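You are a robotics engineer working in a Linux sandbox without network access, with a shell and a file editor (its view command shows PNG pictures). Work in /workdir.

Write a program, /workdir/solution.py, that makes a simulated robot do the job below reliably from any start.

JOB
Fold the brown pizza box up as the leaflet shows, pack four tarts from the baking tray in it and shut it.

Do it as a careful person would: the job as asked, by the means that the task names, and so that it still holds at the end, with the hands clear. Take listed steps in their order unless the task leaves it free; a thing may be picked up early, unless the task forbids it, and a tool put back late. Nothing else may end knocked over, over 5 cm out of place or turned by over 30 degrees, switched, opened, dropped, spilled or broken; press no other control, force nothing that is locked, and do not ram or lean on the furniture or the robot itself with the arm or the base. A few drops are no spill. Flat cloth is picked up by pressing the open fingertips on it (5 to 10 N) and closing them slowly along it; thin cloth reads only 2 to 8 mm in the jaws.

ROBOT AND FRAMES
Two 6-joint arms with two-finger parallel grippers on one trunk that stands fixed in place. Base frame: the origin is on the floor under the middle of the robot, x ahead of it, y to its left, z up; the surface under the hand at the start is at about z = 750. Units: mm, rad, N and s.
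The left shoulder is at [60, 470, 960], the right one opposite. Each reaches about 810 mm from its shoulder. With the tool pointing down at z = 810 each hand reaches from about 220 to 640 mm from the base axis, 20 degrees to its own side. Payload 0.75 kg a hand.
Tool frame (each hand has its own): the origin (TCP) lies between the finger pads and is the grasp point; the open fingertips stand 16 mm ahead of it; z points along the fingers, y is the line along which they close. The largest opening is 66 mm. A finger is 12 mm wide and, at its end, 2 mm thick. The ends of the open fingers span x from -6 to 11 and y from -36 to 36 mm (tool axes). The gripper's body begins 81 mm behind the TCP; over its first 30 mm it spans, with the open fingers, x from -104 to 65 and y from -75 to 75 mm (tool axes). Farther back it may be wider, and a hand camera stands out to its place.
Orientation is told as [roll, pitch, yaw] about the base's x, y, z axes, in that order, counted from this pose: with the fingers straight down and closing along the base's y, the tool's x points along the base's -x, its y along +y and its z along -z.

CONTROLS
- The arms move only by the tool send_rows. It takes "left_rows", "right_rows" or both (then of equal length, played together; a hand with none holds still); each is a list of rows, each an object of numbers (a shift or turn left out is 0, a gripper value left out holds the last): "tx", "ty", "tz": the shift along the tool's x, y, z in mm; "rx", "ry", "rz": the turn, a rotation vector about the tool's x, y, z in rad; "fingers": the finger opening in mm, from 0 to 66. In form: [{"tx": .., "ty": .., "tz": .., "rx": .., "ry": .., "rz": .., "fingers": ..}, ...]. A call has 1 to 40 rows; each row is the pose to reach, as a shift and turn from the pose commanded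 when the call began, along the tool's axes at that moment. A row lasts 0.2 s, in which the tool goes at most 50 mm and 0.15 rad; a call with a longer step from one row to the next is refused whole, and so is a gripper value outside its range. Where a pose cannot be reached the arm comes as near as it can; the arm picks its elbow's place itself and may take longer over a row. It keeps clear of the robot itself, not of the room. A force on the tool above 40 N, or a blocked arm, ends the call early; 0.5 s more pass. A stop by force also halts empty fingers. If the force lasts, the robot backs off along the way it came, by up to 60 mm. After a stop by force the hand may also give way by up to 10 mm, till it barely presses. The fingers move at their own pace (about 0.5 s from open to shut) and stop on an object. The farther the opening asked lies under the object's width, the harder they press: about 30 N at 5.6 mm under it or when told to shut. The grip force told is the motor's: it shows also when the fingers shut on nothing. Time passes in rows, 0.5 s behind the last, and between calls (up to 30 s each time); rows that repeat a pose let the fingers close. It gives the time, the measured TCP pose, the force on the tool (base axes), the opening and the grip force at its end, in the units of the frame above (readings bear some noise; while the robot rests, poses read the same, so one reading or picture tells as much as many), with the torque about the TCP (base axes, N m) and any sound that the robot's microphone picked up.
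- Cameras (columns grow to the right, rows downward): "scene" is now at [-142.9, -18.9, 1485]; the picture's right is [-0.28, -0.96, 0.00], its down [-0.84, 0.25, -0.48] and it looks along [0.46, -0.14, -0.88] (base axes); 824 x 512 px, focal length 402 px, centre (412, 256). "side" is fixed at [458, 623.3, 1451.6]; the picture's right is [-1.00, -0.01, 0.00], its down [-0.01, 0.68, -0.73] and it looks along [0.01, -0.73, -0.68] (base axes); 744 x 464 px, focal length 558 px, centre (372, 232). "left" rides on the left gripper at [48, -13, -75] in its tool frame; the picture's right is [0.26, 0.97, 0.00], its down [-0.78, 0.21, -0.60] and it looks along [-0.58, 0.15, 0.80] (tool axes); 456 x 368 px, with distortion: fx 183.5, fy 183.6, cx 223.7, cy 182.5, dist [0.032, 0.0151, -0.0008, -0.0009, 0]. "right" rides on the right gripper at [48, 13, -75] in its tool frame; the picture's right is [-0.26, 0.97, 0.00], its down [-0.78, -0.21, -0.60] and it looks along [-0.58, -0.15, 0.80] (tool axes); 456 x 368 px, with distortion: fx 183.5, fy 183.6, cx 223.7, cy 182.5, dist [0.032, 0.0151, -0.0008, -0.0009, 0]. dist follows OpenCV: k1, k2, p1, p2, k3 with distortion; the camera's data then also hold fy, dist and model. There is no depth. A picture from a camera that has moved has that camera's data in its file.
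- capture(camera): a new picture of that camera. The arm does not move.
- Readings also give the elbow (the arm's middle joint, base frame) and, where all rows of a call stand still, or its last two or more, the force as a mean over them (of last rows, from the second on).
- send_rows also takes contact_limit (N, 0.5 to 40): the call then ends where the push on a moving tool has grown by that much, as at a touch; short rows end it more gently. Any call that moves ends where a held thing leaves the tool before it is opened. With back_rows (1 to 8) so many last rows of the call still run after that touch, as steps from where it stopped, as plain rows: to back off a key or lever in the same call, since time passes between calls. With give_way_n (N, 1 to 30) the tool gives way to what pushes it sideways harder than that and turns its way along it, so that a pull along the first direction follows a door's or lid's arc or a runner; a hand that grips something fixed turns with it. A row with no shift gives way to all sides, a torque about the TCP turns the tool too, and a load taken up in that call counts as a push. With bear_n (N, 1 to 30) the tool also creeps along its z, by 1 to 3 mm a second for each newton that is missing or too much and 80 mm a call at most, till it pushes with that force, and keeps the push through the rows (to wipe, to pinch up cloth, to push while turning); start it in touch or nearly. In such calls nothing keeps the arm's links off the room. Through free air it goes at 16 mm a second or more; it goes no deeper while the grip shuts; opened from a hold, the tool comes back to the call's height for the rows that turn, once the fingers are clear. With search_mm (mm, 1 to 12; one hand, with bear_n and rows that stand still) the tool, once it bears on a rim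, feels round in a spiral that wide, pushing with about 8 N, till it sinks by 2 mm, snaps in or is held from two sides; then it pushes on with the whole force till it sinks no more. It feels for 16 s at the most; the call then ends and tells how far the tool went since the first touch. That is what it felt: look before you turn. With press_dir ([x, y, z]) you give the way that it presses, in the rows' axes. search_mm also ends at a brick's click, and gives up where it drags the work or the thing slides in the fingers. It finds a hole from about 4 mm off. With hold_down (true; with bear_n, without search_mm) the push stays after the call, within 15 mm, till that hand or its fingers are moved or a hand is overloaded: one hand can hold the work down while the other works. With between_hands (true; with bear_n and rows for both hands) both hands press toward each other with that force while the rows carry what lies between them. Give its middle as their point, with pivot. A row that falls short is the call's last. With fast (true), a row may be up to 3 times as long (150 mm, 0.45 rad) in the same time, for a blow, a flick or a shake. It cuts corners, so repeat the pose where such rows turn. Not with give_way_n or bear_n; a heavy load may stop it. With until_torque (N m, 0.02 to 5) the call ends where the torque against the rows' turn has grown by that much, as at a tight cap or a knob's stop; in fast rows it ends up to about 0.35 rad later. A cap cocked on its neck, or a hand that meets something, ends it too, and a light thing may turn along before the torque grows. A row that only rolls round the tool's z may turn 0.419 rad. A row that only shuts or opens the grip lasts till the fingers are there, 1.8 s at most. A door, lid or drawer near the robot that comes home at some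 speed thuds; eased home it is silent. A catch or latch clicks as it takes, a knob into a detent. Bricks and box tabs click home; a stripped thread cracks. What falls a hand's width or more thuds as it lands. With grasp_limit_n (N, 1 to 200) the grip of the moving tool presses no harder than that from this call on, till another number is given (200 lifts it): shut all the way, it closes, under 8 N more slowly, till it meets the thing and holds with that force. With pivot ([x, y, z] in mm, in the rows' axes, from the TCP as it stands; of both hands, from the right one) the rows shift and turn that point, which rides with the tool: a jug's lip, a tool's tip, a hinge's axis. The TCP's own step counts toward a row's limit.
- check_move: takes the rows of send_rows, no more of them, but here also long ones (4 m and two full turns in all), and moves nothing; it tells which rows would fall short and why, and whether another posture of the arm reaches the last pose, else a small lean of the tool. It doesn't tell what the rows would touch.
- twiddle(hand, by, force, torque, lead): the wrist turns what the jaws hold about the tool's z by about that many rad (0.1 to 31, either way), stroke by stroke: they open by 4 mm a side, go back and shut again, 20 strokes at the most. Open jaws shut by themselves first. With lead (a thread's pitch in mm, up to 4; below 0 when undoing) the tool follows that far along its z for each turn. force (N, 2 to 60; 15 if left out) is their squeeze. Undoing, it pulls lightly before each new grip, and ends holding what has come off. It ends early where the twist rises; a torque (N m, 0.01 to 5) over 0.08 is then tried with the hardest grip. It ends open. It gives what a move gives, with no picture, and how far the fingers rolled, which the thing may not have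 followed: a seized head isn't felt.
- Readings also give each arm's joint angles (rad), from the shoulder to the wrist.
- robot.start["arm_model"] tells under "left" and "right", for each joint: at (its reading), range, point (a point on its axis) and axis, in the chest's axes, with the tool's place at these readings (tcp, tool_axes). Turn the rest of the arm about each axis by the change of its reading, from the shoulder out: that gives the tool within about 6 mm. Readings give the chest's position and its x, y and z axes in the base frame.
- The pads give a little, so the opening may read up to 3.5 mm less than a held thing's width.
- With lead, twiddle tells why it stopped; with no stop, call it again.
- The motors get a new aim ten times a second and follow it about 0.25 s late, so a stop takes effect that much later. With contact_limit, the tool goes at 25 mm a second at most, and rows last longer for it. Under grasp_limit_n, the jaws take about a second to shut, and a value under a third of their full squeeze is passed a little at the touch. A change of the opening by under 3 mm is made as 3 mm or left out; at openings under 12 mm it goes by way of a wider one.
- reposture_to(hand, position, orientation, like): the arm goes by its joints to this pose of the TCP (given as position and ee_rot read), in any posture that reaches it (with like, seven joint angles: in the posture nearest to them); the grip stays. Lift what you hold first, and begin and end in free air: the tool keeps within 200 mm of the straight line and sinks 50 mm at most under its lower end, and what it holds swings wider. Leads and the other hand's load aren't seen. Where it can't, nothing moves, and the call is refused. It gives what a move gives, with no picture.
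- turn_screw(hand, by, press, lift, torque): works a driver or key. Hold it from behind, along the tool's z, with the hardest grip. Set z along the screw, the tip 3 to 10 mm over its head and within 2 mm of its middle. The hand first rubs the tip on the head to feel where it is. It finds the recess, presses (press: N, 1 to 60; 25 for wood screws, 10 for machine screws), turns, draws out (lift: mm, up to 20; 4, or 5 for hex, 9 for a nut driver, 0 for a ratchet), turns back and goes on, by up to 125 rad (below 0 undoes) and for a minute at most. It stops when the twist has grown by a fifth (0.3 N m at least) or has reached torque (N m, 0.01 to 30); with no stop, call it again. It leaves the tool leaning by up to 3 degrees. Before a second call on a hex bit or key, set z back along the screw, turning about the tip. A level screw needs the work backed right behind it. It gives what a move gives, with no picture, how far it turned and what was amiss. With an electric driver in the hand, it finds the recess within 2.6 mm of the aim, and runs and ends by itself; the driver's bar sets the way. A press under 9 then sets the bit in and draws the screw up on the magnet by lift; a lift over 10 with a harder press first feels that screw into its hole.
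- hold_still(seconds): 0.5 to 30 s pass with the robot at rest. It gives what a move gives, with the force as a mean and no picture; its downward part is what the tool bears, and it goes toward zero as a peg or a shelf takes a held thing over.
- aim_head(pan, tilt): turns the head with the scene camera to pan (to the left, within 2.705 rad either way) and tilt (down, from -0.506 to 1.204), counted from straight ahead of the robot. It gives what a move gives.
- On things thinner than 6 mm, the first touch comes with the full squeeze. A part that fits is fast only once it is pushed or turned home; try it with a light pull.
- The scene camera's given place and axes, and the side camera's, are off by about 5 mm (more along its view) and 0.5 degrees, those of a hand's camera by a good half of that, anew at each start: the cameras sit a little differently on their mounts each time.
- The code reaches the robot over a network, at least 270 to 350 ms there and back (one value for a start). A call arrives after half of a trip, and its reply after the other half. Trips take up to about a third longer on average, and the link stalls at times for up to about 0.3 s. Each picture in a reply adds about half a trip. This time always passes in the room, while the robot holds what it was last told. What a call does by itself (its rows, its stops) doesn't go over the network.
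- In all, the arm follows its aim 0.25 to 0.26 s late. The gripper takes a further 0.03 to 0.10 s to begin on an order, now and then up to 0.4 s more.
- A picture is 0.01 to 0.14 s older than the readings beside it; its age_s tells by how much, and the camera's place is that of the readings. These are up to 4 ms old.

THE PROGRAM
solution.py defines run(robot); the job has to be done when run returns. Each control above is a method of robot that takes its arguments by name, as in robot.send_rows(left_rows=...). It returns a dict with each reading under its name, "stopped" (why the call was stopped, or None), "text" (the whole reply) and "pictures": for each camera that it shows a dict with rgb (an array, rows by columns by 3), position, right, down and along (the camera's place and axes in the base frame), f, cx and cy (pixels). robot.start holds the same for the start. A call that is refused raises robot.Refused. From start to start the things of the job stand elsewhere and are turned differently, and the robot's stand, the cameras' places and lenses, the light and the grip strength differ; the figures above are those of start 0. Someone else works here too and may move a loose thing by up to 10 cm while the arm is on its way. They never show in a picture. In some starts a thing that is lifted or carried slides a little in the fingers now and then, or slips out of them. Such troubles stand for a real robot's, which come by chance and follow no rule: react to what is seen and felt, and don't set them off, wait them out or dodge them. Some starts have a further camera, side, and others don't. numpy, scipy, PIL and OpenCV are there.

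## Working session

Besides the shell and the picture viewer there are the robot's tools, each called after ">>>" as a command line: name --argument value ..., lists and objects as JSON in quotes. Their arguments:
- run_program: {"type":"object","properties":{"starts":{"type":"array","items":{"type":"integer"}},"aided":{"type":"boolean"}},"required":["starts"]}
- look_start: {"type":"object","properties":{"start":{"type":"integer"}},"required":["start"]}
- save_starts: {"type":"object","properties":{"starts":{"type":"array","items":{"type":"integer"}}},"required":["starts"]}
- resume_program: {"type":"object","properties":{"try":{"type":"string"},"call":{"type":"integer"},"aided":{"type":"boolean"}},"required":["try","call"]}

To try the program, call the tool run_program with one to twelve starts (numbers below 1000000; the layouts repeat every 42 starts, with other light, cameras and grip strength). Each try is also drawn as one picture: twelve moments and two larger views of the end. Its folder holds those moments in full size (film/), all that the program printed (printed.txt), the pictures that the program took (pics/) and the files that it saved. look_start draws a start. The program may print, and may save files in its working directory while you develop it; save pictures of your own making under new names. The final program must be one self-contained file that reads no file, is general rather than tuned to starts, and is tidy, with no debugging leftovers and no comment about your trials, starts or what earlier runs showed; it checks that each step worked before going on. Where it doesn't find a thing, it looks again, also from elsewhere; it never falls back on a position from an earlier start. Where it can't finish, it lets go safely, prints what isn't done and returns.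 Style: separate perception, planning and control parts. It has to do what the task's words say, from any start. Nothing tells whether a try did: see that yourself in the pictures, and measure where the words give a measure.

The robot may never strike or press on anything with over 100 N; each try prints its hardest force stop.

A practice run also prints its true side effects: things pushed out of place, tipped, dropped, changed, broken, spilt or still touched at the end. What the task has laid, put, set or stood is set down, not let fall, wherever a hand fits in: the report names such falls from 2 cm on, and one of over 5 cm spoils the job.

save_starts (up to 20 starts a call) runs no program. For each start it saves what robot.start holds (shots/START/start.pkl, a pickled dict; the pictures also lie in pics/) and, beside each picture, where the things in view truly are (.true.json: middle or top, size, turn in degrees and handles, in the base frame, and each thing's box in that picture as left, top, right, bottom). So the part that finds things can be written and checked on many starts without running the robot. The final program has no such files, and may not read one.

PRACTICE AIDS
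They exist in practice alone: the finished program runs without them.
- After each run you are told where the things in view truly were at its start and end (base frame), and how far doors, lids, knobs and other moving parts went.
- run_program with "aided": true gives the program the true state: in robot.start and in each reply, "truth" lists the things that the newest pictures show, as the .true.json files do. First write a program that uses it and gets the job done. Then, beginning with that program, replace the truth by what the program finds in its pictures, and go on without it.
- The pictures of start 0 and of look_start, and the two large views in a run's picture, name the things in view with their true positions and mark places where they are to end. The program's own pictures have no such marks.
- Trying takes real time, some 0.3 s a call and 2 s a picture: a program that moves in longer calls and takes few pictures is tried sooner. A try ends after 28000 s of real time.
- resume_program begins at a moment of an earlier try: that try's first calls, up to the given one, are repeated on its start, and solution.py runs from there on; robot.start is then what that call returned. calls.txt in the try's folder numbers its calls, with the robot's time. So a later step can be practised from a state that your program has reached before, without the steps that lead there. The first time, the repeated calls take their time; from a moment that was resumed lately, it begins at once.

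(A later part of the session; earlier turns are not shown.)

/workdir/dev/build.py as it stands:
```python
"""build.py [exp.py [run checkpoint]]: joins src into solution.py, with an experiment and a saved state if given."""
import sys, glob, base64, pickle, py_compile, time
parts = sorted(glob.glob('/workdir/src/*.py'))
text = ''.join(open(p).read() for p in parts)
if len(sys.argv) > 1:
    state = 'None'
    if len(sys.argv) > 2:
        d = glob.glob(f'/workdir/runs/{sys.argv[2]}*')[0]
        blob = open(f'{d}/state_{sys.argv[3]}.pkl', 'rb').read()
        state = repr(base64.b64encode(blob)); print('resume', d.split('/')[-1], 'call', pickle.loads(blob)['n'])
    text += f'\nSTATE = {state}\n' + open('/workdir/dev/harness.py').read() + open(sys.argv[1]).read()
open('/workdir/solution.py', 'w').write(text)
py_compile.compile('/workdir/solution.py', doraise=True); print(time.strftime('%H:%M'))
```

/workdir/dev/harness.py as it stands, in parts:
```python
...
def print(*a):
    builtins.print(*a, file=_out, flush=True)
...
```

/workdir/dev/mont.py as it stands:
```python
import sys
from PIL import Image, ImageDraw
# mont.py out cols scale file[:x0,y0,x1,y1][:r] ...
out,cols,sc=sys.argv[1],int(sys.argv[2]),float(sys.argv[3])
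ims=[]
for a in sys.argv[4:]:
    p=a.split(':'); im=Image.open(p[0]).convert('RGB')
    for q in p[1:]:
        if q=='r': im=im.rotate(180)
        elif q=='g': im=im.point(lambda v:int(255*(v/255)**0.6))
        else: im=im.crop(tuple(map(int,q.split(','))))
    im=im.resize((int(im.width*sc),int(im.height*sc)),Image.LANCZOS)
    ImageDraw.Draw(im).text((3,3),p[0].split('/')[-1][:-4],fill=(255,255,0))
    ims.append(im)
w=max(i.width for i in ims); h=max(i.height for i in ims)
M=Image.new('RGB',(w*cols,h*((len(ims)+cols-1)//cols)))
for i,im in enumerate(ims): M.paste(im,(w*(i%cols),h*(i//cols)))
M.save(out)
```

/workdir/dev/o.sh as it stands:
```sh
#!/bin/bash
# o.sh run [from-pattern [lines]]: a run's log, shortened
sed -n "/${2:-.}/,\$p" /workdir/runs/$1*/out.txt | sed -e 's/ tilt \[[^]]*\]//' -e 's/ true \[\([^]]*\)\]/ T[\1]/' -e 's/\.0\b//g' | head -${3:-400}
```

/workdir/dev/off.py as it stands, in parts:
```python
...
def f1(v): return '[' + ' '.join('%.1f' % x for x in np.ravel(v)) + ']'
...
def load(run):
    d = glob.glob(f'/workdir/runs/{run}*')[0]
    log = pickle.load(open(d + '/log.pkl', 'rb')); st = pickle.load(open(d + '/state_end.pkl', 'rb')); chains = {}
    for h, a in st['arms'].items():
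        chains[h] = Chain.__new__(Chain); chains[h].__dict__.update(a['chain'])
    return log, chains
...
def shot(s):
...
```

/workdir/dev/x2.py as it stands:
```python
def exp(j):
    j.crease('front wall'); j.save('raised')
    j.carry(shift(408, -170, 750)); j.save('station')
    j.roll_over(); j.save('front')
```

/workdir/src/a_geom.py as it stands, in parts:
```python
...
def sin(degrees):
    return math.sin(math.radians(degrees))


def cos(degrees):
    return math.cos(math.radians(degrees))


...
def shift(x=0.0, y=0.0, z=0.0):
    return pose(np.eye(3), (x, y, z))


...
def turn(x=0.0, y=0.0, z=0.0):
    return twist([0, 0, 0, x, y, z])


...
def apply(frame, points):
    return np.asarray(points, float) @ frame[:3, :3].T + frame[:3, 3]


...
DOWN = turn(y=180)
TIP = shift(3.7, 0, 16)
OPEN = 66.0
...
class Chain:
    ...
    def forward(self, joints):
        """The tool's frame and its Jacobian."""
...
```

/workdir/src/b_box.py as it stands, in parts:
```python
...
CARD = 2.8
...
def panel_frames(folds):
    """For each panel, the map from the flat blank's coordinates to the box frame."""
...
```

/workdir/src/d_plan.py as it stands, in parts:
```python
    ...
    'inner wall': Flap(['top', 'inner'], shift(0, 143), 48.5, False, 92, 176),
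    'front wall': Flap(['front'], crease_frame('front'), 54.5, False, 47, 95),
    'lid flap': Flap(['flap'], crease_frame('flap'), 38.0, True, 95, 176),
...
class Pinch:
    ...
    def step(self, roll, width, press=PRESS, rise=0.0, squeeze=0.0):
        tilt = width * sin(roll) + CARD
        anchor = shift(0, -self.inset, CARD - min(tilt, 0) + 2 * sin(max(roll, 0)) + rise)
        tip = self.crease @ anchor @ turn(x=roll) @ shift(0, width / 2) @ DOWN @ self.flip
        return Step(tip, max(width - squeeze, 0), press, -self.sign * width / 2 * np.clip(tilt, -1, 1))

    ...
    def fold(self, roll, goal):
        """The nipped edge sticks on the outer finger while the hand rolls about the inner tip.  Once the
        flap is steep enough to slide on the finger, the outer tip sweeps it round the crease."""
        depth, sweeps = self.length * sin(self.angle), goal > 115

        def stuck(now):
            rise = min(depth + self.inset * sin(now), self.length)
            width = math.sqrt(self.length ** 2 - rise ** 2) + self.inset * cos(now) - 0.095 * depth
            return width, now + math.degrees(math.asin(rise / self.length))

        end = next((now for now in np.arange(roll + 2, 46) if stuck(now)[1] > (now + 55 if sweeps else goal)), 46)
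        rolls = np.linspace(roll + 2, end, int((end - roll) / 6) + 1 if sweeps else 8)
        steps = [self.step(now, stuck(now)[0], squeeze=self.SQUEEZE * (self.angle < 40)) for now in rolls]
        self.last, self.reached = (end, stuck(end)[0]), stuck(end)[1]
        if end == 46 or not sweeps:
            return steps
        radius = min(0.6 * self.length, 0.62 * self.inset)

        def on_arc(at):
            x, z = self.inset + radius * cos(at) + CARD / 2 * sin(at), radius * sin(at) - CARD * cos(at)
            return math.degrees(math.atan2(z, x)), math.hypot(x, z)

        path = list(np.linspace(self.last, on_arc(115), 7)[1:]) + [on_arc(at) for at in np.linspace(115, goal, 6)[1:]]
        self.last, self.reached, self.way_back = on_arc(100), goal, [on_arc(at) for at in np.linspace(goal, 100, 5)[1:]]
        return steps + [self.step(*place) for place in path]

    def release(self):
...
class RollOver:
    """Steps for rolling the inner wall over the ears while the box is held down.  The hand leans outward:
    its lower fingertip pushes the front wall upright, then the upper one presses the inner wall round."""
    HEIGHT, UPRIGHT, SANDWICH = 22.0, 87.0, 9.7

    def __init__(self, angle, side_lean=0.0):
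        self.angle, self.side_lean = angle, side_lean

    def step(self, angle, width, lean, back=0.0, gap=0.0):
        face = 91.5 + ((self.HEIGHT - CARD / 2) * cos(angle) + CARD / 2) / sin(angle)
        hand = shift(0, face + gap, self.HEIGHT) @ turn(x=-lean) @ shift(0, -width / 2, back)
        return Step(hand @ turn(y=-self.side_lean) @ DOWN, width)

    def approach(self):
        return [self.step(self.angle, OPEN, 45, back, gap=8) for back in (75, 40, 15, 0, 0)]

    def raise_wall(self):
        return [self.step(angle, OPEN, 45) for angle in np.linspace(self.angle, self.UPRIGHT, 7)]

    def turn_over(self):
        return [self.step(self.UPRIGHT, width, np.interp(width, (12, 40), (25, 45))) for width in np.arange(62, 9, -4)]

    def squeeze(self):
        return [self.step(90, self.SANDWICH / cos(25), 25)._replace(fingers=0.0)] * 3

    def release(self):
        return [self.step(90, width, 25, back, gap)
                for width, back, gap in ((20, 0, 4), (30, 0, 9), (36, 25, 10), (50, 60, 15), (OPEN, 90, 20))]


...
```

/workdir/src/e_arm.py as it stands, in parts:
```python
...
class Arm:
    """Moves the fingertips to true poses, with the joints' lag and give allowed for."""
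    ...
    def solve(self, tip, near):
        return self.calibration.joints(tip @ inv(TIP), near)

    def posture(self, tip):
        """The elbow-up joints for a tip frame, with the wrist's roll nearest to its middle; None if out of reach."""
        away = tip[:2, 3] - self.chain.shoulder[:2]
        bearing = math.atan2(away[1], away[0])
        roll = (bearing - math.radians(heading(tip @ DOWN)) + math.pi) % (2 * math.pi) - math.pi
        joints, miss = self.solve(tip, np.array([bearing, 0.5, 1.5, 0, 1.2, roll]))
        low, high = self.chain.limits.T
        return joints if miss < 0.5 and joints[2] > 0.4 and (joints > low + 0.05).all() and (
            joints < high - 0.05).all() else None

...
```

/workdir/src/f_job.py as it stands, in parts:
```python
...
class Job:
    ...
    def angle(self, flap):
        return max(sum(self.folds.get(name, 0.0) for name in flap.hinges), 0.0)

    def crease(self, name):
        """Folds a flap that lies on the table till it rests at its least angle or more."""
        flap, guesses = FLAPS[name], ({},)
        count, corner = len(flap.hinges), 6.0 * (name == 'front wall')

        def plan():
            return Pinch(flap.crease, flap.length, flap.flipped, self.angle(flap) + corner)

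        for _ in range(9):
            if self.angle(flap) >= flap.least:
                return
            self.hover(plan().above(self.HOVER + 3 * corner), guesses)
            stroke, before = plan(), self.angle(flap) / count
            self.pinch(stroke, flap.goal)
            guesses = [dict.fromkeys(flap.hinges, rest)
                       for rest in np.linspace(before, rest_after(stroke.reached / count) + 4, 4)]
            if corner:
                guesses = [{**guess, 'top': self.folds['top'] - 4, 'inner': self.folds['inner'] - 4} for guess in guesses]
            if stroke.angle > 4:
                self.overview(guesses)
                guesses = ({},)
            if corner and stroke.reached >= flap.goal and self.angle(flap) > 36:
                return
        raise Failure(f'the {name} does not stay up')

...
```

```bash
cd /workdir && python3 dev/dry.py 0 v | tail -12; cat > dev/t12.py <<'E'
exec(open('/workdir/dev/off.py').read())
st, th, B = shot(0)
class R: start = st
L = Arm(R, 'left'); Rr = Arm(R, 'right')
def wd(a, T): 
    w = T[:3, 3] - 216 * T[:3, 2]; j = a.posture(T)
    return '%.0f %s' % (np.linalg.norm(w - a.chain.shoulder), None if j is None else f1(j))
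box = shift(408, -170, 750)
for place in (shift(0, 150, 140) @ turn(x=-20) @ turn(z=-90), shift(-70, 90, 130) @ turn(x=-25), shift(-30, 110, 110) @ turn(x=-35) @ turn(z=-50)):
    print(wd(L, box @ place @ DOWN))
for sl in (0, 15):
    p = RollOver(52, sl)
    for s in [p.approach()[0], p.approach()[-1], p.raise_wall()[-1], p.squeeze()[0], p.release()[-1]]: print(sl, wd(L, box @ s.tip))
E
python3 dev/t12.py
```

```text
327 peek  [438.0 -149.0 -24.0] front=-0 inner=0 nbe=0 nfe=-0 ns=0 top=-0
332 look 99/0 box [400.2 -422.9 750.2 6.8] T[438.0 -149.0 -24.0] front=59(-0) top=44(-0) inner=46(0) ns=84(0) nfe=84(-0) nbe=83(0)
saved raised 332
334 look 99/0 box [400.2 -422.9 750.2 6.8] T[438.0 -149.0 -24.0] front=59(-0) top=44(-0) inner=46(0) ns=84(0) nfe=84(-0) nbe=83(0)
   grip? 0.0
338 look 99/0 box [408.0 -170.0 750.2 0.0] T[438.0 -149.0 -24.0] front=59(-0) top=44(-0) inner=46(0) ns=84(0) nfe=84(-0) nbe=83(0)
saved station 338
FAILURE a pose is out of the left arm's reach
FAILURE a pose is out of the left arm's reach
saved end 339
real 0 s
sim time 60.50000000000011
559 None
549 [1.0 0.7 1.1 0.3 1.0 0.9]
522 [0.9 0.7 1.2 0.5 0.8 -0.3]
0 488 [0.8 0.7 1.4 1.0 0.7 0.1]
0 525 [0.8 0.9 1.2 1.0 0.6 0.2]
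0 543 [0.9 1.0 1.1 0.9 0.6 0.3]
0 577 [0.9 1.1 0.8 0.3 1.0 0.8]
0 561 [0.9 0.8 0.9 0.3 1.1 0.8]
15 454 [0.9 0.6 1.6 1.1 0.3 0.0]
15 494 [0.9 0.8 1.4 1.0 0.2 0.1]
15 513 [1.0 0.9 1.3 0.8 0.3 0.3]
15 548 [1.0 0.9 1.1 0.0 0.6 1.1]
15 529 [1.0 0.7 1.2 0.0 0.7 1.0]
```

```bash
cd /workdir && python3 - <<'E'
p='src/e_arm.py'; s=open(p).read()
s=s.replace("""        joints, miss = self.solve(tip, np.array([bearing, 0.5, 1.5, 0, 1.2, roll]))""","""        side = np.sign(self.chain.axes[0, 2])
        joints, miss = self.solve(tip, np.array([side * bearing, 0.5, 1.5, 0, 1.2, side * roll]))""")
open(p,'w').write(s)
E
python3 dev/t12.py | head -3; python3 dev/build.py dev/x2.py 024 inner && python3 dev/dry.py 0
```

```text
559 [0.9 0.8 1.0 0.2 1.2 -0.8]
549 [1.0 0.7 1.1 0.3 1.0 0.9]
522 [0.9 0.7 1.2 0.5 0.8 -0.3]
resume 024_start0 call 309
19:51
sim time 106.50000000000058
```

>>> resume_program --try "024_start0" --call 309 --aided true

```text
start 0: the program ran to its end; ended at 680 s after 9 calls; force stops 1, the hardest at 40 N; side effects: tart box front is still touched; tart box roll is still touched; tart box inner is still touched; picture: runs/027_start0/film.png
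truly, at the start (base frame, mm): brown pizza box middle [438.0, -149.0, 751.0], turned 156.0 degrees; tart middle [501.0, 224.0, 764.0], turned 87.0 degrees; brown pizza box inside top [438.0, -150.0, 753.0], turned 156.0 degrees; tart middle [564.0, 124.0, 764.0], turned 37.0 degrees; tart middle [583.0, 206.0, 764.0], turned 137.0 degrees; tart middle [482.0, 143.0, 764.0], turned -13.0 degrees; baking tray middle [532.0, 174.0, 754.0], turned -13.0 degrees; brown pizza box right front ear middle [385.0, 3.0, 751.0], turned to -0.0 degrees (shut 90.0, open 0.0); brown pizza box right side middle [337.0, -104.0, 751.0], turned to 0.0 degrees (shut 90.0, open 0.0); red towel middle [416.0, 440.0, 771.0], its own corners [[446.0, 491.0, 751.0], [460.0, 377.0, 751.0], [414.0, 402.0, 787.0], [389.0, 546.0, 751.0]], 27% lying open; brown pizza box right back ear middle [291.0, -209.0, 751.0], turned to 0.0 degrees (shut 90.0, open 0.0); brown pizza box inner wall middle [508.0, 7.0, 751.0], turned to 0.0 degrees (shut 90.0, open 0.0); brown pizza box wall top middle [497.0, -18.0, 751.0], turned to -0.0 degrees (shut 90.0, open 0.0); brown pizza box front wall middle [486.0, -43.0, 751.0], turned to -0.0 degrees (shut 90.0, open 0.0); brown pizza box back wall middle [391.0, -255.0, 751.0], turned to -0.0 degrees (shut 90.0, open 0.0); brown pizza box right lid wing middle [253.0, -317.0, 751.0], turned to 0.0 degrees (shut 90.0, open 0.0)
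truly, at the end (base frame, mm): brown pizza box middle [394.0, -415.0, 751.0], turned -173.0 degrees; tart middle [501.0, 224.0, 764.0], turned 87.0 degrees; brown pizza box inside top [394.0, -417.0, 753.0], turned -173.0 degrees; tart middle [564.0, 124.0, 764.0], turned 37.0 degrees; tart middle [583.0, 206.0, 764.0], turned 137.0 degrees; tart middle [482.0, 143.0, 764.0], turned -13.0 degrees; brown pizza box inner wall middle [380.0, -312.0, 801.0], turned to 63.9 degrees (shut 90.0, open 0.0); brown pizza box front wall middle [380.0, -307.0, 768.0], turned to 44.3 degrees (shut 90.0, open 0.0); brown pizza box wall top middle [378.0, -290.0, 789.0], turned to 48.7 degrees (shut 90.0, open 0.0); brown pizza box left front ear middle [444.0, -317.0, 780.0], turned to 83.6 degrees (shut 90.0, open 0.0); brown pizza box right front ear middle [321.0, -333.0, 780.0], turned to 84.6 degrees (shut 90.0, open 0.0); brown pizza box left side middle [484.0, -404.0, 775.0], turned to 80.0 degrees (shut 90.0, open 0.0); brown pizza box right side middle [304.0, -427.0, 775.0], turned to 80.8 degrees (shut 90.0, open 0.0); brown pizza box left back ear middle [469.0, -497.0, 780.0], turned to 84.1 degrees (shut 90.0, open 0.0); brown pizza box right back ear middle [342.0, -514.0, 779.0], turned to 82.5 degrees (shut 90.0, open 0.0); brown pizza box back wall middle [408.0, -530.0, 751.0], turned to -0.0 degrees (shut 90.0, open 0.0)
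truly, parts that move: brown pizza box right front ear turns from 90 (shut) to 0 (open) degrees: -0 at the start, -0 to 84.9 on the way, 84.6 at the end; brown pizza box right side turns from 90 (shut) to 0 (open) degrees: 0 at the start, 0 to 80.8 on the way, 80.8 at the end; brown pizza box right back ear turns from 90 (shut) to 0 (open) degrees: 0 at the start, 0 to 82.5 on the way, 82.5 at the end; brown pizza box inner wall turns from 90 (shut) to 0 (open) degrees: 0 at the start, 0 to 72 on the way, 63.9 at the end; brown pizza box wall top turns from 90 (shut) to 0 (open) degrees: -0 at the start, -0 to 48.7 on the way, 48.7 at the end; brown pizza box front wall turns from 90 (shut) to 0 (open) degrees: -0 at the start, -0 to 44.3 on the way, 44.3 at the end; brown pizza box back wall turns from 90 (shut) to 0 (open) degrees: -0 at the start, -0 to -0 on the way, -0 at the end; brown pizza box right lid wing turns from 90 (shut) to 0 (open) degrees: 0 at the start, 0 to 0.2 on the way, 0.2 at the end
FAILURE the right arm was stopped in row 8 (right hand): the force on the tool passed its limit at 40 N (the readings are from after the stop); the commanded pose is now the measured one
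```

```bash
cd /workdir && dev/o.sh 027; tail -12 runs/027_start0/calls.txt | cut -c1-200; python3 dev/mont.py v/m.png 4 0.6 $(ls runs/027_start0/film/*.png | tail -4)
```

```text
311 look 120/3 box [399.6 -419.1 750.7 6.7] T[393 -414 7] inner=54(72)
316 bear -1.8 inner [-6.5 1.2] /6 outer [58.8 -1.1] w 65.4 g 0 F [-0.3 0.4 14.8]
317 nip -1.8 inner [-6 1.2] /6 outer [53.4 -0.8] w 59.4 g 11.1 F [-1 0.6 19.3]
   STOP stopped in row 8 (right hand): the force on the tool passed its limit at 40 N (the reading [-2.4, -1.8, 6.2]
FAILURE the right arm was stopped in row 8 (right hand): the force on the tool passed its limit at 40 N (the readings are from after the stop); the commanded pose is now the measured one
saved end 318
real 16 s
307 654.7 s reposture_to
308 658.4 s send_rows
309 658.7 s capture
310 662.4 s send_rows
311 662.8 s capture
312 665.0 s send_rows
313 667.1 s send_rows
314 668.1 s send_rows
315 669.4 s send_rows
316 670.6 s send_rows
317 676.6 s send_rows
318 679.5 s send_rows
```

View /workdir/v/m.png

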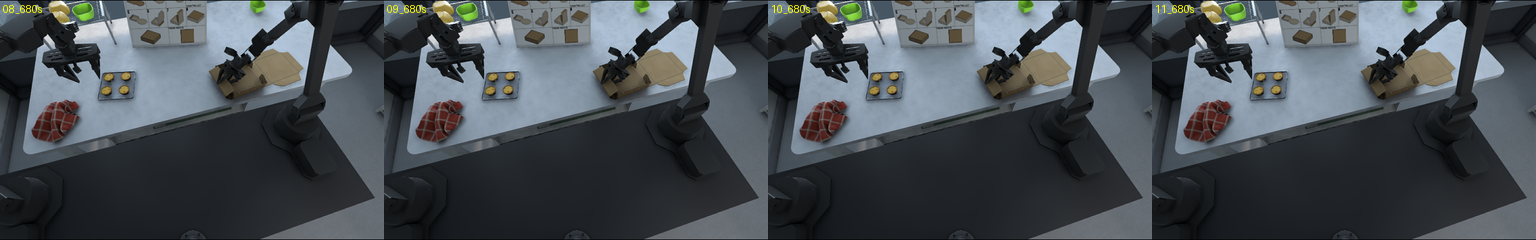

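```bash
cd /workdir && dev/o.sh 025 . 22; python3 dev/mont.py v/m.png 2 2.4 $(ls runs/027_start0/film/*.png | sed -n '6p;12p' | sed 's/$/:310,50,560,190/'); ls runs/027_start0/film; cat runs/027_start0/printed.txt | tail -5; python3 - <<'E'
exec(open('/workdir/dev/off.py').read())
log, ch = load('027')
for m in log['moves']: print(m['n'], f1(m['force']), f1(np.degrees(m['joints'] - m['aim'])), f1(np.degrees(m['joints'])))
E
```

```text
311 look 118/4 box [399.5 -419.1 750.7 6.7] T[393 -414 7] inner=54(72)
316 bear -1.8 inner [-5.5 1.3] /6 outer [60.1 -0.8] w 65.7 g 0.1 F [-0.9 0.3 14.3]
317 nip -1.8 inner [-3.7 1.2] /6 outer [52.9 -0.5] w 56.7 g 7.8 F [-1.9 -0.1 13.4]
318 swept 55 inner [1.6 3.7] /4 outer [36.7 39.4] w 50.1 g 6.7 F [-1.4 4.2 25.7]
319 peek  [394 -414 7] ffe=94 front=46 inner=64 nfe=92 ns=81
323 look 157/16 box [401.2 -436.2 750.2 6.8] T[394 -427 7] front=15(?) top=39(?) inner=61(?)
325 look 119/1 box [400.3 -433.7 750.3 6.9] T[394 -427 7] front=20(21) top=39(33)
327 bear -0.5 inner [-11.2 1.4] /10 outer [54.8 0.7] w 66 g 0.1 F [-1.5 0.5 16.1]
328 nip -0.5 inner [-10.3 1.5] /10 outer [47.9 0.6] w 58.2 g 11.4 F [-1.6 -1.9 18.1]
329 swept 81 inner [-2.4 3.7] /11 outer [28.4 35.3] w 44.1 g 8 F [-2.9 2.8 27.3]
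330 peek  [395 -431 8] ffe=96 front=68 nfe=92 top=46
334 look 159/17 box [401.6 -448.4 749.9 7.3] T[395 -439 8] front=29(?) top=36(?)
336 look 121/1 box [400.5 -445.9 750.2 7.4] T[395 -439 8] front=34(34)
338 bear -0.5 inner [-17 1.5] /17 outer [49 0.8] w 66 g 0.1 F [-0.2 0.7 17.1]
339 nip -0.5 inner [-16.2 1.6] /17 outer [37.8 0.9] w 54 g 2.9 F [-1.4 -2.4 19.3]
340 swept 100 inner [-9.4 3.2] /14 outer [13.2 24.7] w 31.2 g 1.5 F [-0.9 2.8 25.3]
341 peek  [395 -438 8] ffe=151 fs=71 front=103 inner=50 nfe=151 ns=71 top=27
346 look 115/60 box [401.4 -464.7 750.3 7.8] T[395 -455 8] front=52(?) top=32(?) inner=54(58) ns=84(69) nfe=84(89) fs=82(69)
saved raised 346
348 look 83/0 box [399.2 -461.7 750.3 7.8] T[395 -455 8] top=30(25) nfe=84(89) ffe=83(89)
351 nip t751 tip [-0.6 98.3 51.3] err [-0.6 -1.8 -2] rot [-0.2 0.1 -0.1] F [-0.3 -0.4 -0.3] w 47.1 g 15.4
352 peek front top inner ffe nfe [396 -465 8] ffe=89 front=35 inner=87 nfe=89 top=15
00_658s.png
01_658s.png
02_658s.png
03_658s.png
04_658s.png
05_658s.png
06_680s.png
07_680s.png
08_680s.png
09_680s.png
10_680s.png
11_680s.png
FAILURE the right arm was stopped in row 8 (right hand): the force on the tool passed its limit at 40 N (the readings are from after the stop); the commanded pose is now the measured one
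310 [-1.6 -1.7 0.5] [0.2 -0.3 0.4 -0.3 -0.3 0.3] [25.9 13.5 113.1 3.8 55.6 18.4]
312 [0.5 0.5 2.2] [0.1 -0.3 0.3 -0.1 -0.2 -0.1] [28.1 25.0 114.8 -0.1 43.6 23.5]
313 [-3.5 -1.4 19.7] [0.2 -0.0 0.4 -0.2 0.1 -0.3] [28.1 26.3 114.9 -0.3 42.9 23.4]
314 [-1.1 0.8 11.6] [0.0 0.1 0.2 0.2 0.5 -0.4] [27.6 26.4 114.9 0.9 42.9 22.3]
315 [3.0 2.8 12.6] [0.0 0.1 0.3 0.1 0.3 -0.3] [27.3 26.3 115.2 1.6 42.3 21.5]
316 [-0.4 0.4 14.8] [0.0 0.1 0.3 0.1 0.3 -0.4] [27.3 26.3 115.2 1.6 42.3 21.4]
317 [-1.1 0.5 19.3] [-0.4 0.0 0.5 0.1 0.1 -0.3] [26.9 26.2 115.4 1.7 42.1 21.5]
```

View /workdir/v/m.png

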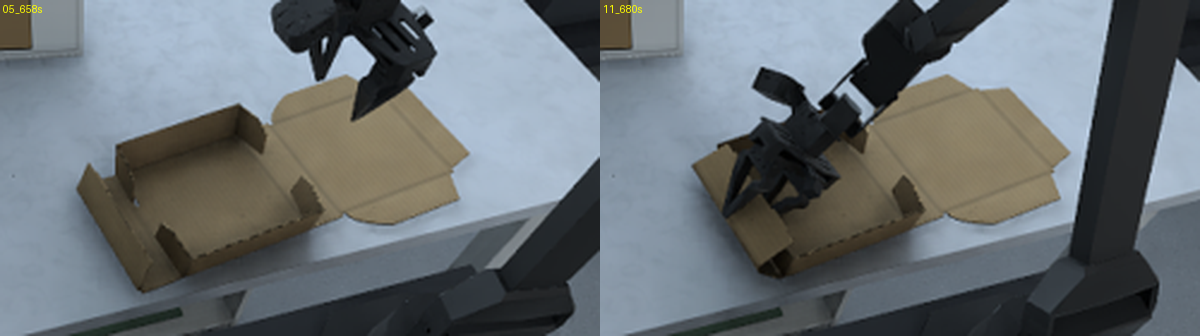

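```bash
cd /workdir && grep -h swept runs/02[0-4]*/out.txt | sed 's/\.0\b//g' | cut -c1-110 | head -30
```

```text
22 swept 55 inner [-8.2 3.6] /10 outer [24.7 37.4] w 47.1 g 0.1 F [-6.5 2 21.9]
33 swept 57 inner [-4.9 4.8] /11 outer [27.2 37.6] w 45.9 g 0.1 F [-3.2 3.8 13.9]
42 swept 83 inner [-5.9 5] /13 outer [23 35] w 41.7 g 11.3 F [-7.2 5.8 17]
53 swept 148 inner [-9.5 4.2] /19 outer [-1.3 11.7] w 11.1 g 0.1 F [-5.3 4.4 23.1]
64 swept 148 inner [-31.3 8.7] /39 outer [-18.2 18.8] w 16.5 g 4.9 F [-0.2 0.6 13]
75 swept 156 inner [-33 4.4] /40 outer [-14.5 17.2] w 22.5 g 4.8 F [-1.1 -0.3 13.9]
95 swept 52 inner [7.8 2.3] /7 outer [38.7 36.2] w 45.9 g 0 F [-0.5 -1 20.2]
14 swept 56 inner [-11.2 4.8] /11 outer [22.8 39.9] w 48.9 g 0.1 F [-4.1 0.4 16.8]
23 swept 65 inner [-4.4 9.3] /9 outer [22.9 37.8] w 39.5 g 12.8 F [-2 -0.4 8]
34 swept 87 inner [-10 5.4] /15 outer [16.7 33] w 38.4 g 5.1 F [-6.7 2.5 21.4]
45 swept 148 inner [-20.3 4.7] /20 outer [-10.6 13.1] w 12.9 g 3.1 F [-5.8 3.3 18.3]
66 swept 52 inner [4.9 -4] /7 outer [35.1 28.2] w 44.1 g 0.1 F [-0.7 -1 15]
77 swept 54 inner [6.9 -4.3] /7 outer [36.1 27] w 42.8 g 0 F [-0.7 -0.5 15.2]
89 swept 53 inner [3.3 0.5] /6 outer [40.4 27.3] w 45.8 g 0.1 F [0.4 -4.3 14.2]
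100 swept 54 inner [0.2 -4] /8 outer [32.6 30.2] w 47.1 g 0.1 F [0.8 -3.3 11.5]
110 swept 54 inner [4 -0.1] /6 outer [40.3 27.8] w 45.8 g 0.1 F [-0.3 -1.1 12.2]
121 swept 56 inner [0.8 -0.9] /8 outer [37 28.6] w 46.7 g 0.2 F [0 -2.6 10.7]
131 swept 53 inner [0.3 -4.3] /5 outer [31.8 28.1] w 45.2 g 0 F [1.6 -7.5 15]
142 swept 56 inner [-5.5 -4] /8 outer [25.3 27.4] w 44.1 g 0 F [1.6 -3.4 12.1]
153 swept 52 inner [2.7 -3.9] /5 outer [33 28.3] w 44.2 g 0.1 F [0.3 -0.7 8.2]
95 swept 57 inner [-12.9 2.7] /13 outer [20.8 36.9] w 48 g 0.1 F [2.3 -1.8 20.2]
107 swept 66 inner [-13 3.1] /15 outer [19.7 36.2] w 46.5 g 2.5 F [1 3.6 15.9]
119 swept 80 inner [-11.7 3] /15 outer [16.7 32.8] w 41.1 g 0 F [2.3 -1.6 21.3]
130 swept 148 inner [-16.8 2.6] /18 outer [-7.8 10.5] w 12 g 0 F [-0.5 5.2 12.7]
142 swept 148 inner [-41.3 3] /40 outer [-21.6 18.2] w 24.9 g 4.3 F [-0.5 0.7 9.5]
203 swept 60 inner [-14.3 3.3] /16 outer [18.1 36.2] w 46.2 g 0.1 F [0.7 1 20.6]
214 swept 59 inner [-7.7 4.2] /14 outer [26.4 38.8] w 48.6 g 7.3 F [1.2 4.7 18.4]
225 swept 61 inner [-5 4] /12 outer [27.1 36.7] w 45.9 g 3.9 F [1.4 2.5 23.2]
236 swept 66 inner [-5.5 3.1] /11 outer [24.5 33.8] w 42.9 g 2.7 F [-0.3 2.6 22.4]
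247 swept 88 inner [-11 3.2] /14 outer [11.5 26.1] w 32.1 g 0.1 F [2 -0 21.5]
```

```bash
cd /workdir && python3 - <<'E'
p='src/d_plan.py'; s=open(p).read()
s=s.replace("54.5, False, 47, 95)","54.5, False, 27, 85)")
s=s.replace("CARD - min(tilt, 0) + 2 * sin(max(roll, 0)) + rise)","CARD - min(tilt, 0) + 3.2 * sin(max(roll, 0)) + rise)")
s=s.replace("int((end - roll) / 6) + 1 if sweeps else 8)","int((end - roll) / 4.5) + 2)")
s=s.replace("""        face = 91.5 + ((self.HEIGHT - CARD / 2) * cos(angle) + CARD / 2) / sin(angle)
        hand = shift(0, face + gap, self.HEIGHT) @ turn(x=-lean) @ shift(0, -width / 2, back)
""","""        radius = np.interp(angle, (30, 87), (34, 21))
        touch = apply(panel_frames({'front': angle})['front'], (0, 91.5 + radius, 0))
        hand = shift(*touch) @ shift(y=gap) @ turn(x=-lean) @ shift(0, -width / 2, back)
""")
s=s.replace("HEIGHT, UPRIGHT, SANDWICH = 22.0, 87.0, 9.7","UPRIGHT, SANDWICH = 87.0, 9.7")
s=s.replace("back, gap=8) for back","back, gap=22) for back")
s=s.replace("""        return [self.step(angle, OPEN, 45) for angle in np.linspace(self.angle, self.UPRIGHT, 7)]""","""        return [self.step(self.angle, OPEN, 45, gap=10)] + [
            self.step(angle, OPEN, 45) for angle in np.linspace(self.angle, self.UPRIGHT, 12)]""")
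open(p,'w').write(s)
p='src/f_job.py'; s=open(p).read()
s=s.replace("""            if corner and stroke.reached >= flap.goal and self.angle(flap) > 36:
                return
""","")
open(p,'w').write(s)
E
python3 dev/build.py dev/x2.py 024 inner && python3 dev/dry.py 0
```

```text
resume 024_start0 call 309
19:55
sim time 81.9000000000003
```

>>> resume_program --try "024_start0" --call 309 --aided true

```text
start 0: the program ran to its end; ended at 781 s after 68 calls; force stops 0; side effects: none; picture: runs/028_start0/film.png
truly, at the start (base frame, mm): brown pizza box middle [438.0, -149.0, 751.0], turned 156.0 degrees; tart middle [501.0, 224.0, 764.0], turned 87.0 degrees; brown pizza box inside top [438.0, -150.0, 753.0], turned 156.0 degrees; tart middle [564.0, 124.0, 764.0], turned 37.0 degrees; tart middle [583.0, 206.0, 764.0], turned 137.0 degrees; tart middle [482.0, 143.0, 764.0], turned -13.0 degrees; baking tray middle [532.0, 174.0, 754.0], turned -13.0 degrees; brown pizza box right front ear middle [385.0, 3.0, 751.0], turned to -0.0 degrees (shut 90.0, open 0.0); brown pizza box right side middle [337.0, -104.0, 751.0], turned to 0.0 degrees (shut 90.0, open 0.0); red towel middle [416.0, 440.0, 771.0], its own corners [[446.0, 491.0, 751.0], [460.0, 377.0, 751.0], [414.0, 402.0, 787.0], [389.0, 546.0, 751.0]], 27% lying open; brown pizza box right back ear middle [291.0, -209.0, 751.0], turned to 0.0 degrees (shut 90.0, open 0.0); brown pizza box inner wall middle [508.0, 7.0, 751.0], turned to 0.0 degrees (shut 90.0, open 0.0); brown pizza box wall top middle [497.0, -18.0, 751.0], turned to -0.0 degrees (shut 90.0, open 0.0); brown pizza box front wall middle [486.0, -43.0, 751.0], turned to -0.0 degrees (shut 90.0,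 open 0.0); brown pizza box back wall middle [391.0, -255.0, 751.0], turned to -0.0 degrees (shut 90.0, open 0.0); brown pizza box right lid wing middle [253.0, -317.0, 751.0], turned to 0.0 degrees (shut 90.0, open 0.0)
truly, at the end (base frame, mm): brown pizza box middle [397.0, -166.0, 751.0], turned -179.0 degrees; tart middle [501.0, 224.0, 764.0], turned 87.0 degrees; brown pizza box inside top [397.0, -168.0, 753.0], turned -179.0 degrees; tart middle [564.0, 124.0, 764.0], turned 37.0 degrees; tart middle [583.0, 206.0, 764.0], turned 137.0 degrees; tart middle [482.0, 143.0, 764.0], turned -13.0 degrees; brown pizza box inner wall middle [394.0, -43.0, 803.0], turned to 72.1 degrees (shut 90.0, open 0.0); brown pizza box wall top middle [394.0, -32.0, 781.0], turned to 17.3 degrees (shut 90.0, open 0.0); brown pizza box front wall middle [395.0, -54.0, 765.0], turned to 33.7 degrees (shut 90.0, open 0.0); brown pizza box left front ear middle [457.0, -73.0, 780.0], turned to 82.7 degrees (shut 90.0, open 0.0); brown pizza box right front ear middle [334.0, -76.0, 780.0], turned to 84.5 degrees (shut 90.0, open 0.0); brown pizza box right back ear middle [335.0, -259.0, 779.0], turned to 82.3 degrees (shut 90.0, open 0.0); brown pizza box left back ear middle [463.0, -255.0, 779.0], turned to 83.9 degrees (shut 90.0, open 0.0); brown pizza box back wall middle [400.0, -282.0, 752.0], turned to 0.0 degrees (shut 90.0, open 0.0); brown pizza box right side middle [307.0, -168.0, 775.0], turned to 81.1 degrees (shut 90.0, open 0.0); brown pizza box left side middle [487.0, -164.0, 775.0], turned to 81.1 degrees (shut 90.0, open 0.0)
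truly, parts that move: brown pizza box right front ear turns from 90 (shut) to 0 (open) degrees: -0 at the start, -0 to 134.2 on the way, 84.5 at the end; brown pizza box right side turns from 90 (shut) to 0 (open) degrees: 0 at the start, 0 to 90.1 on the way, 81.1 at the end; brown pizza box right back ear turns from 90 (shut) to 0 (open) degrees: 0 at the start, 0 to 82.5 on the way, 82.3 at the end; brown pizza box inner wall turns from 90 (shut) to 0 (open) degrees: 0 at the start, 0 to 116.8 on the way, 72.1 at the end; brown pizza box wall top turns from 90 (shut) to 0 (open) degrees: -0 at the start, -0 to 47.8 on the way, 17.3 at the end; brown pizza box front wall turns from 90 (shut) to 0 (open) degrees: -0 at the start, -0 to 69.1 on the way, 33.7 at the end; brown pizza box back wall turns from 90 (shut) to 0 (open) degrees: -0 at the start, -0.3 to 1.7 on the way, 0 at the end; brown pizza box right lid wing turns from 90 (shut) to 0 (open) degrees: 0 at the start, 0 to 0.2 on the way, 0.2 at the end
```

```bash
cd /workdir && dev/o.sh 028
```

```text
311 look 119/4 box [399.4 -419.1 750.7 6.7] T[393 -414 7] inner=54(72)
316 bear -1.8 inner [-5.8 1.2] /6 outer [59.9 -1] w 65.7 g 0 F [-0.3 1 13.1]
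317 nip -1.8 inner [-3.9 1.6] /6 outer [53.1 -0.3] w 57 g 9.3 F [-1.8 -1.3 13.7]
   STOP stopped in row 12 (right hand): the held thing left the tool; the commanded pose is now th [-1.4, -1.1, 6.2]
319 swept 55 inner [0.8 4.4] /4 outer [35.4 39.8] w 49.5 g 3.4 F [-2.8 4.4 15.2]
320 peek  [394 -415 7] front=45 inner=65 ns=81 top=48
324 look 160/17 box [402.7 -435.5 750 6.8] T[396 -426 7] front=16(?) top=40(?) inner=61(?)
326 look 118/2 box [401.8 -432.6 750.4 6.9] T[396 -426 7] front=21(22) top=39(33)
328 bear -0.5 inner [-10.9 1.6] /11 outer [54.8 0.9] w 65.7 g 0.2 F [-1.2 -0.7 15.6]
329 nip -0.5 inner [-9.3 1.6] /11 outer [47.4 0.9] w 56.7 g 11.3 F [-2 -1.6 17.4]
330 swept 82 inner [-1.2 4.1] /10 outer [28.7 34.8] w 42.9 g 9.8 F [0.3 4.5 21.8]
331 peek  [396 -429 7] ffe=98 front=69 inner=57 nfe=94 ns=81 top=47
   STOP stopped in row 3 (right hand): the held thing left the tool; the commanded pose is now the [1.3, 0.1, -0.2]
336 look 157/19 box [403.6 -448.7 749.9 7.3] T[397 -439 8] front=32(?) top=35(?) inner=58(59)
saved raised 336
338 look 104/24 box [402.7 -449.3 750.3 7] T[397 -439 8] 
342 look 163/18 box [409.3 -174.5 750.4 -0.4] T[401 -165 0] ns=81(81)
saved station 342
345 look 219/16 box [407.6 -167.9 749.9 0.6] T[401 -165 0] 
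347 look 227/20 box [401 -167.6 751.1 -1] T[401 -165 0] 
349 look 200/3 box [401.3 -167.2 750.9 -0.8] T[401 -165 0] 
351 look 146/25 box [403.4 -166.3 751 -0.3] T[401 -165 0] top=30(33) inner=63(59)
353 look 104/4 box [409 -173.6 750.3 -0.4] T[401 -165 0] 
356 held t752 tip [0.4 -46.4 3.1] err [0.4 -1.4 0.3] rot [0 -0.4 -0.1] F [1.2 1.3 17.1] w 0 g 23
saved held 356
357 look 126/18 box [403.4 -166.7 749.8 -0.2] T[401 -165 0] top=26(33) inner=66(59)
358 open t755 tip [0.6 118.8 42.3] err [0.6 0.7 -0] rot [0.1 0.2 0.4] F [-1.9 2.6 0.8] w 66 g 0
359 peek front top inner ffe nfe ns fs [401 -165 0] ffe=83 fs=80 front=34 inner=59 nfe=84 ns=81 top=33
360 raised t759 tip [5.9 79.8 39.5] err [5.9 9.1 -6.2] rot [0.8 0.3 0.4] F [-4.9 7.5 1.5] w 66 g 0.3
361 peek front top inner ffe nfe ns fs [401 -165 0] ffe=83 fs=80 front=52 inner=59 nfe=84 ns=81 top=33
362 turn t762 tip [8.9 86.2 31.9] err [8.9 8.5 -6.6] rot [0.7 -0.5 0.3] F [5.6 -2.2 -5.8] w 46.5 g 3
363 peek front top inner ffe nfe ns fs [403 -168 -1] ffe=83 fs=80 front=46 inner=79 nfe=84 ns=81 top=33
364 turn t764 tip [8.3 89.3 26.6] err [8.3 8.2 -6.8] rot [0.8 -0.1 0.1] F [-2 6.8 -0] w 38.7 g 28.8
365 peek front top inner ffe nfe ns fs [402 -168 -1] ffe=89 fs=88 front=43 inner=115 nfe=90 ns=87 top=7
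366 turn t766 tip [6.1 88.2 27] err [6.1 3.5 -1.1] rot [-0.1 0.1 0.7] F [-1.3 2.8 -0.1] w 38.1 g 28.1
367 peek front top inner ffe nfe ns fs [401 -167 0] ffe=100 fs=89 front=49 inner=116 nfe=102 ns=89 top=6
368 turn t768 tip [4.5 86.7 29.5] err [4.5 -2.7 5.1] rot [-1.2 -0.2 1] F [-1 0.7 1.3] w 38.4 g 28.2
369 peek front top inner ffe nfe ns fs [400 -166 0] ffe=132 fs=90 front=54 inner=117 nfe=133 ns=90 top=5
370 turn t770 tip [3.9 86.8 28.5] err [3.9 -1.3 3.8] rot [-0.8 -0.1 1.1] F [-1 1.6 0.5] w 38.4 g 27.9
371 peek front top inner ffe nfe ns fs [400 -166 1] ffe=133 fs=90 front=55 inner=117 nfe=134 ns=90 top=5
374 peek front top inner ffe nfe ns fs [398 -165 1] ffe=83 fs=81 front=34 inner=72 nfe=84 ns=81 top=17
377 look 116/45 box [405.3 -174.3 750 1.1] T[397 -166 1] front=93(34) top=90(17) inner=90(72)
saved front 377
saved end 377
real 94 s
```

```bash
cd /workdir && cat > dev/t13.py <<'E'
exec(open('/workdir/dev/off.py').read())
log, ch = load(sys.argv[1])
K = Arm.STIFFNESS
for m in log['moves']:
    if m['arm'] != 'left': continue
    c = ch['left']; d = m['joints'] - m['aim']
    tool, J = c.forward(m['joints']); Jt = J[:3] + np.cross(J[3:].T, tool[:3, :3] @ (TIP[:3, 3] + (0, 33, 0))).T
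    F = np.linalg.lstsq(Jt.T / 1000 / K[:, None], d, rcond=None)[0]
    print(m['n'], 'mrad', f1(d * 1000), 'F from give', f1(F), 'read', f1(m['force']), 'way', f1(m['way']))
print(np.round(Jt @ np.diag(1 / K) @ Jt.T / 1000, 2))
E
python3 dev/t13.py 028; python3 dev/mont.py v/m.png 3 1 $(ls runs/028_start0/pics/*left.png | tail -3) $(ls runs/028_start0/pics/*right.png | tail -8 | sed -n '1p;2p;5p')
```

```text
344 mrad [1.7 -6.2 12.5 0.0 -9.8 -1.8] F from give [0.9 -1.3 -0.7] read [-4.4 4.6 -0.5] way [1.0 1.0 -1.0 1.0 -1.0 -1.0]
346 mrad [1.3 2.0 3.3 -0.2 0.5 1.3] F from give [-0.3 0.1 -1.2] read [3.1 -5.0 -0.4] way [1.0 -1.0 1.0 1.0 -1.0 1.0]
348 mrad [-0.3 2.8 -0.2 -3.1 0.4 7.1] F from give [-0.6 1.1 -0.6] read [3.3 -4.4 -1.3] way [-1.0 -1.0 1.0 1.0 -1.0 -1.0]
350 mrad [-0.0 4.0 -5.0 -12.5 -0.3 15.2] F from give [-2.3 3.2 0.4] read [3.7 -3.5 -1.7] way [-1.0 -1.0 1.0 1.0 -1.0 1.0]
358 mrad [-0.8 -1.4 1.9 -2.2 -1.8 7.7] F from give [-1.1 1.8 1.2] read [-1.9 2.6 0.8] way [1.0 1.0 -1.0 -0.4 -1.0 1.0]
360 mrad [-16.3 2.1 10.8 -5.9 5.1 -5.1] F from give [-0.1 4.0 -0.9] read [-4.9 7.5 1.5] way [1.0 1.0 -1.0 -1.0 1.0 1.0]
362 mrad [-17.8 8.4 0.6 -10.7 0.3 -10.2] F from give [1.9 1.4 -3.3] read [5.6 -2.2 -5.8] way [-1.0 -1.0 1.0 1.0 -1.0 -1.0]
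364 mrad [-17.8 11.2 -4.9 -11.9 8.0 -7.0] F from give [0.8 3.0 -2.4] read [-2.0 6.8 0.0] way [1.0 1.0 -1.0 -1.0 1.0 1.0]
366 mrad [-11.2 2.9 -1.3 2.9 -1.8 -1.6] F from give [1.0 0.4 0.0] read [-1.3 2.8 -0.1] way [1.0 1.0 -1.0 -1.0 1.0 1.0]
368 mrad [-4.3 -4.3 -2.6 9.3 -14.6 6.2] F from give [1.5 -2.5 1.8] read [-1.0 0.7 1.3] way [1.0 1.0 -1.0 -1.0 1.0 1.0]
370 mrad [-4.0 -5.0 1.3 4.6 -12.3 12.0] F from give [0.4 -0.8 2.1] read [-1.0 1.6 0.5] way [1.0 1.0 -1.0 -1.0 1.0 1.0]
373 mrad [-1.5 9.3 -5.5 -0.5 -0.6 -7.3] F from give [1.5 -1.7 -2.9] read [3.7 -4.8 -0.8] way [-1.0 -1.0 1.0 -1.0 1.0 0.5]
[[ 3.86  1.94  0.35]
 [ 1.94  2.26 -0.66]
 [ 0.35 -0.66  1.8 ]]
```

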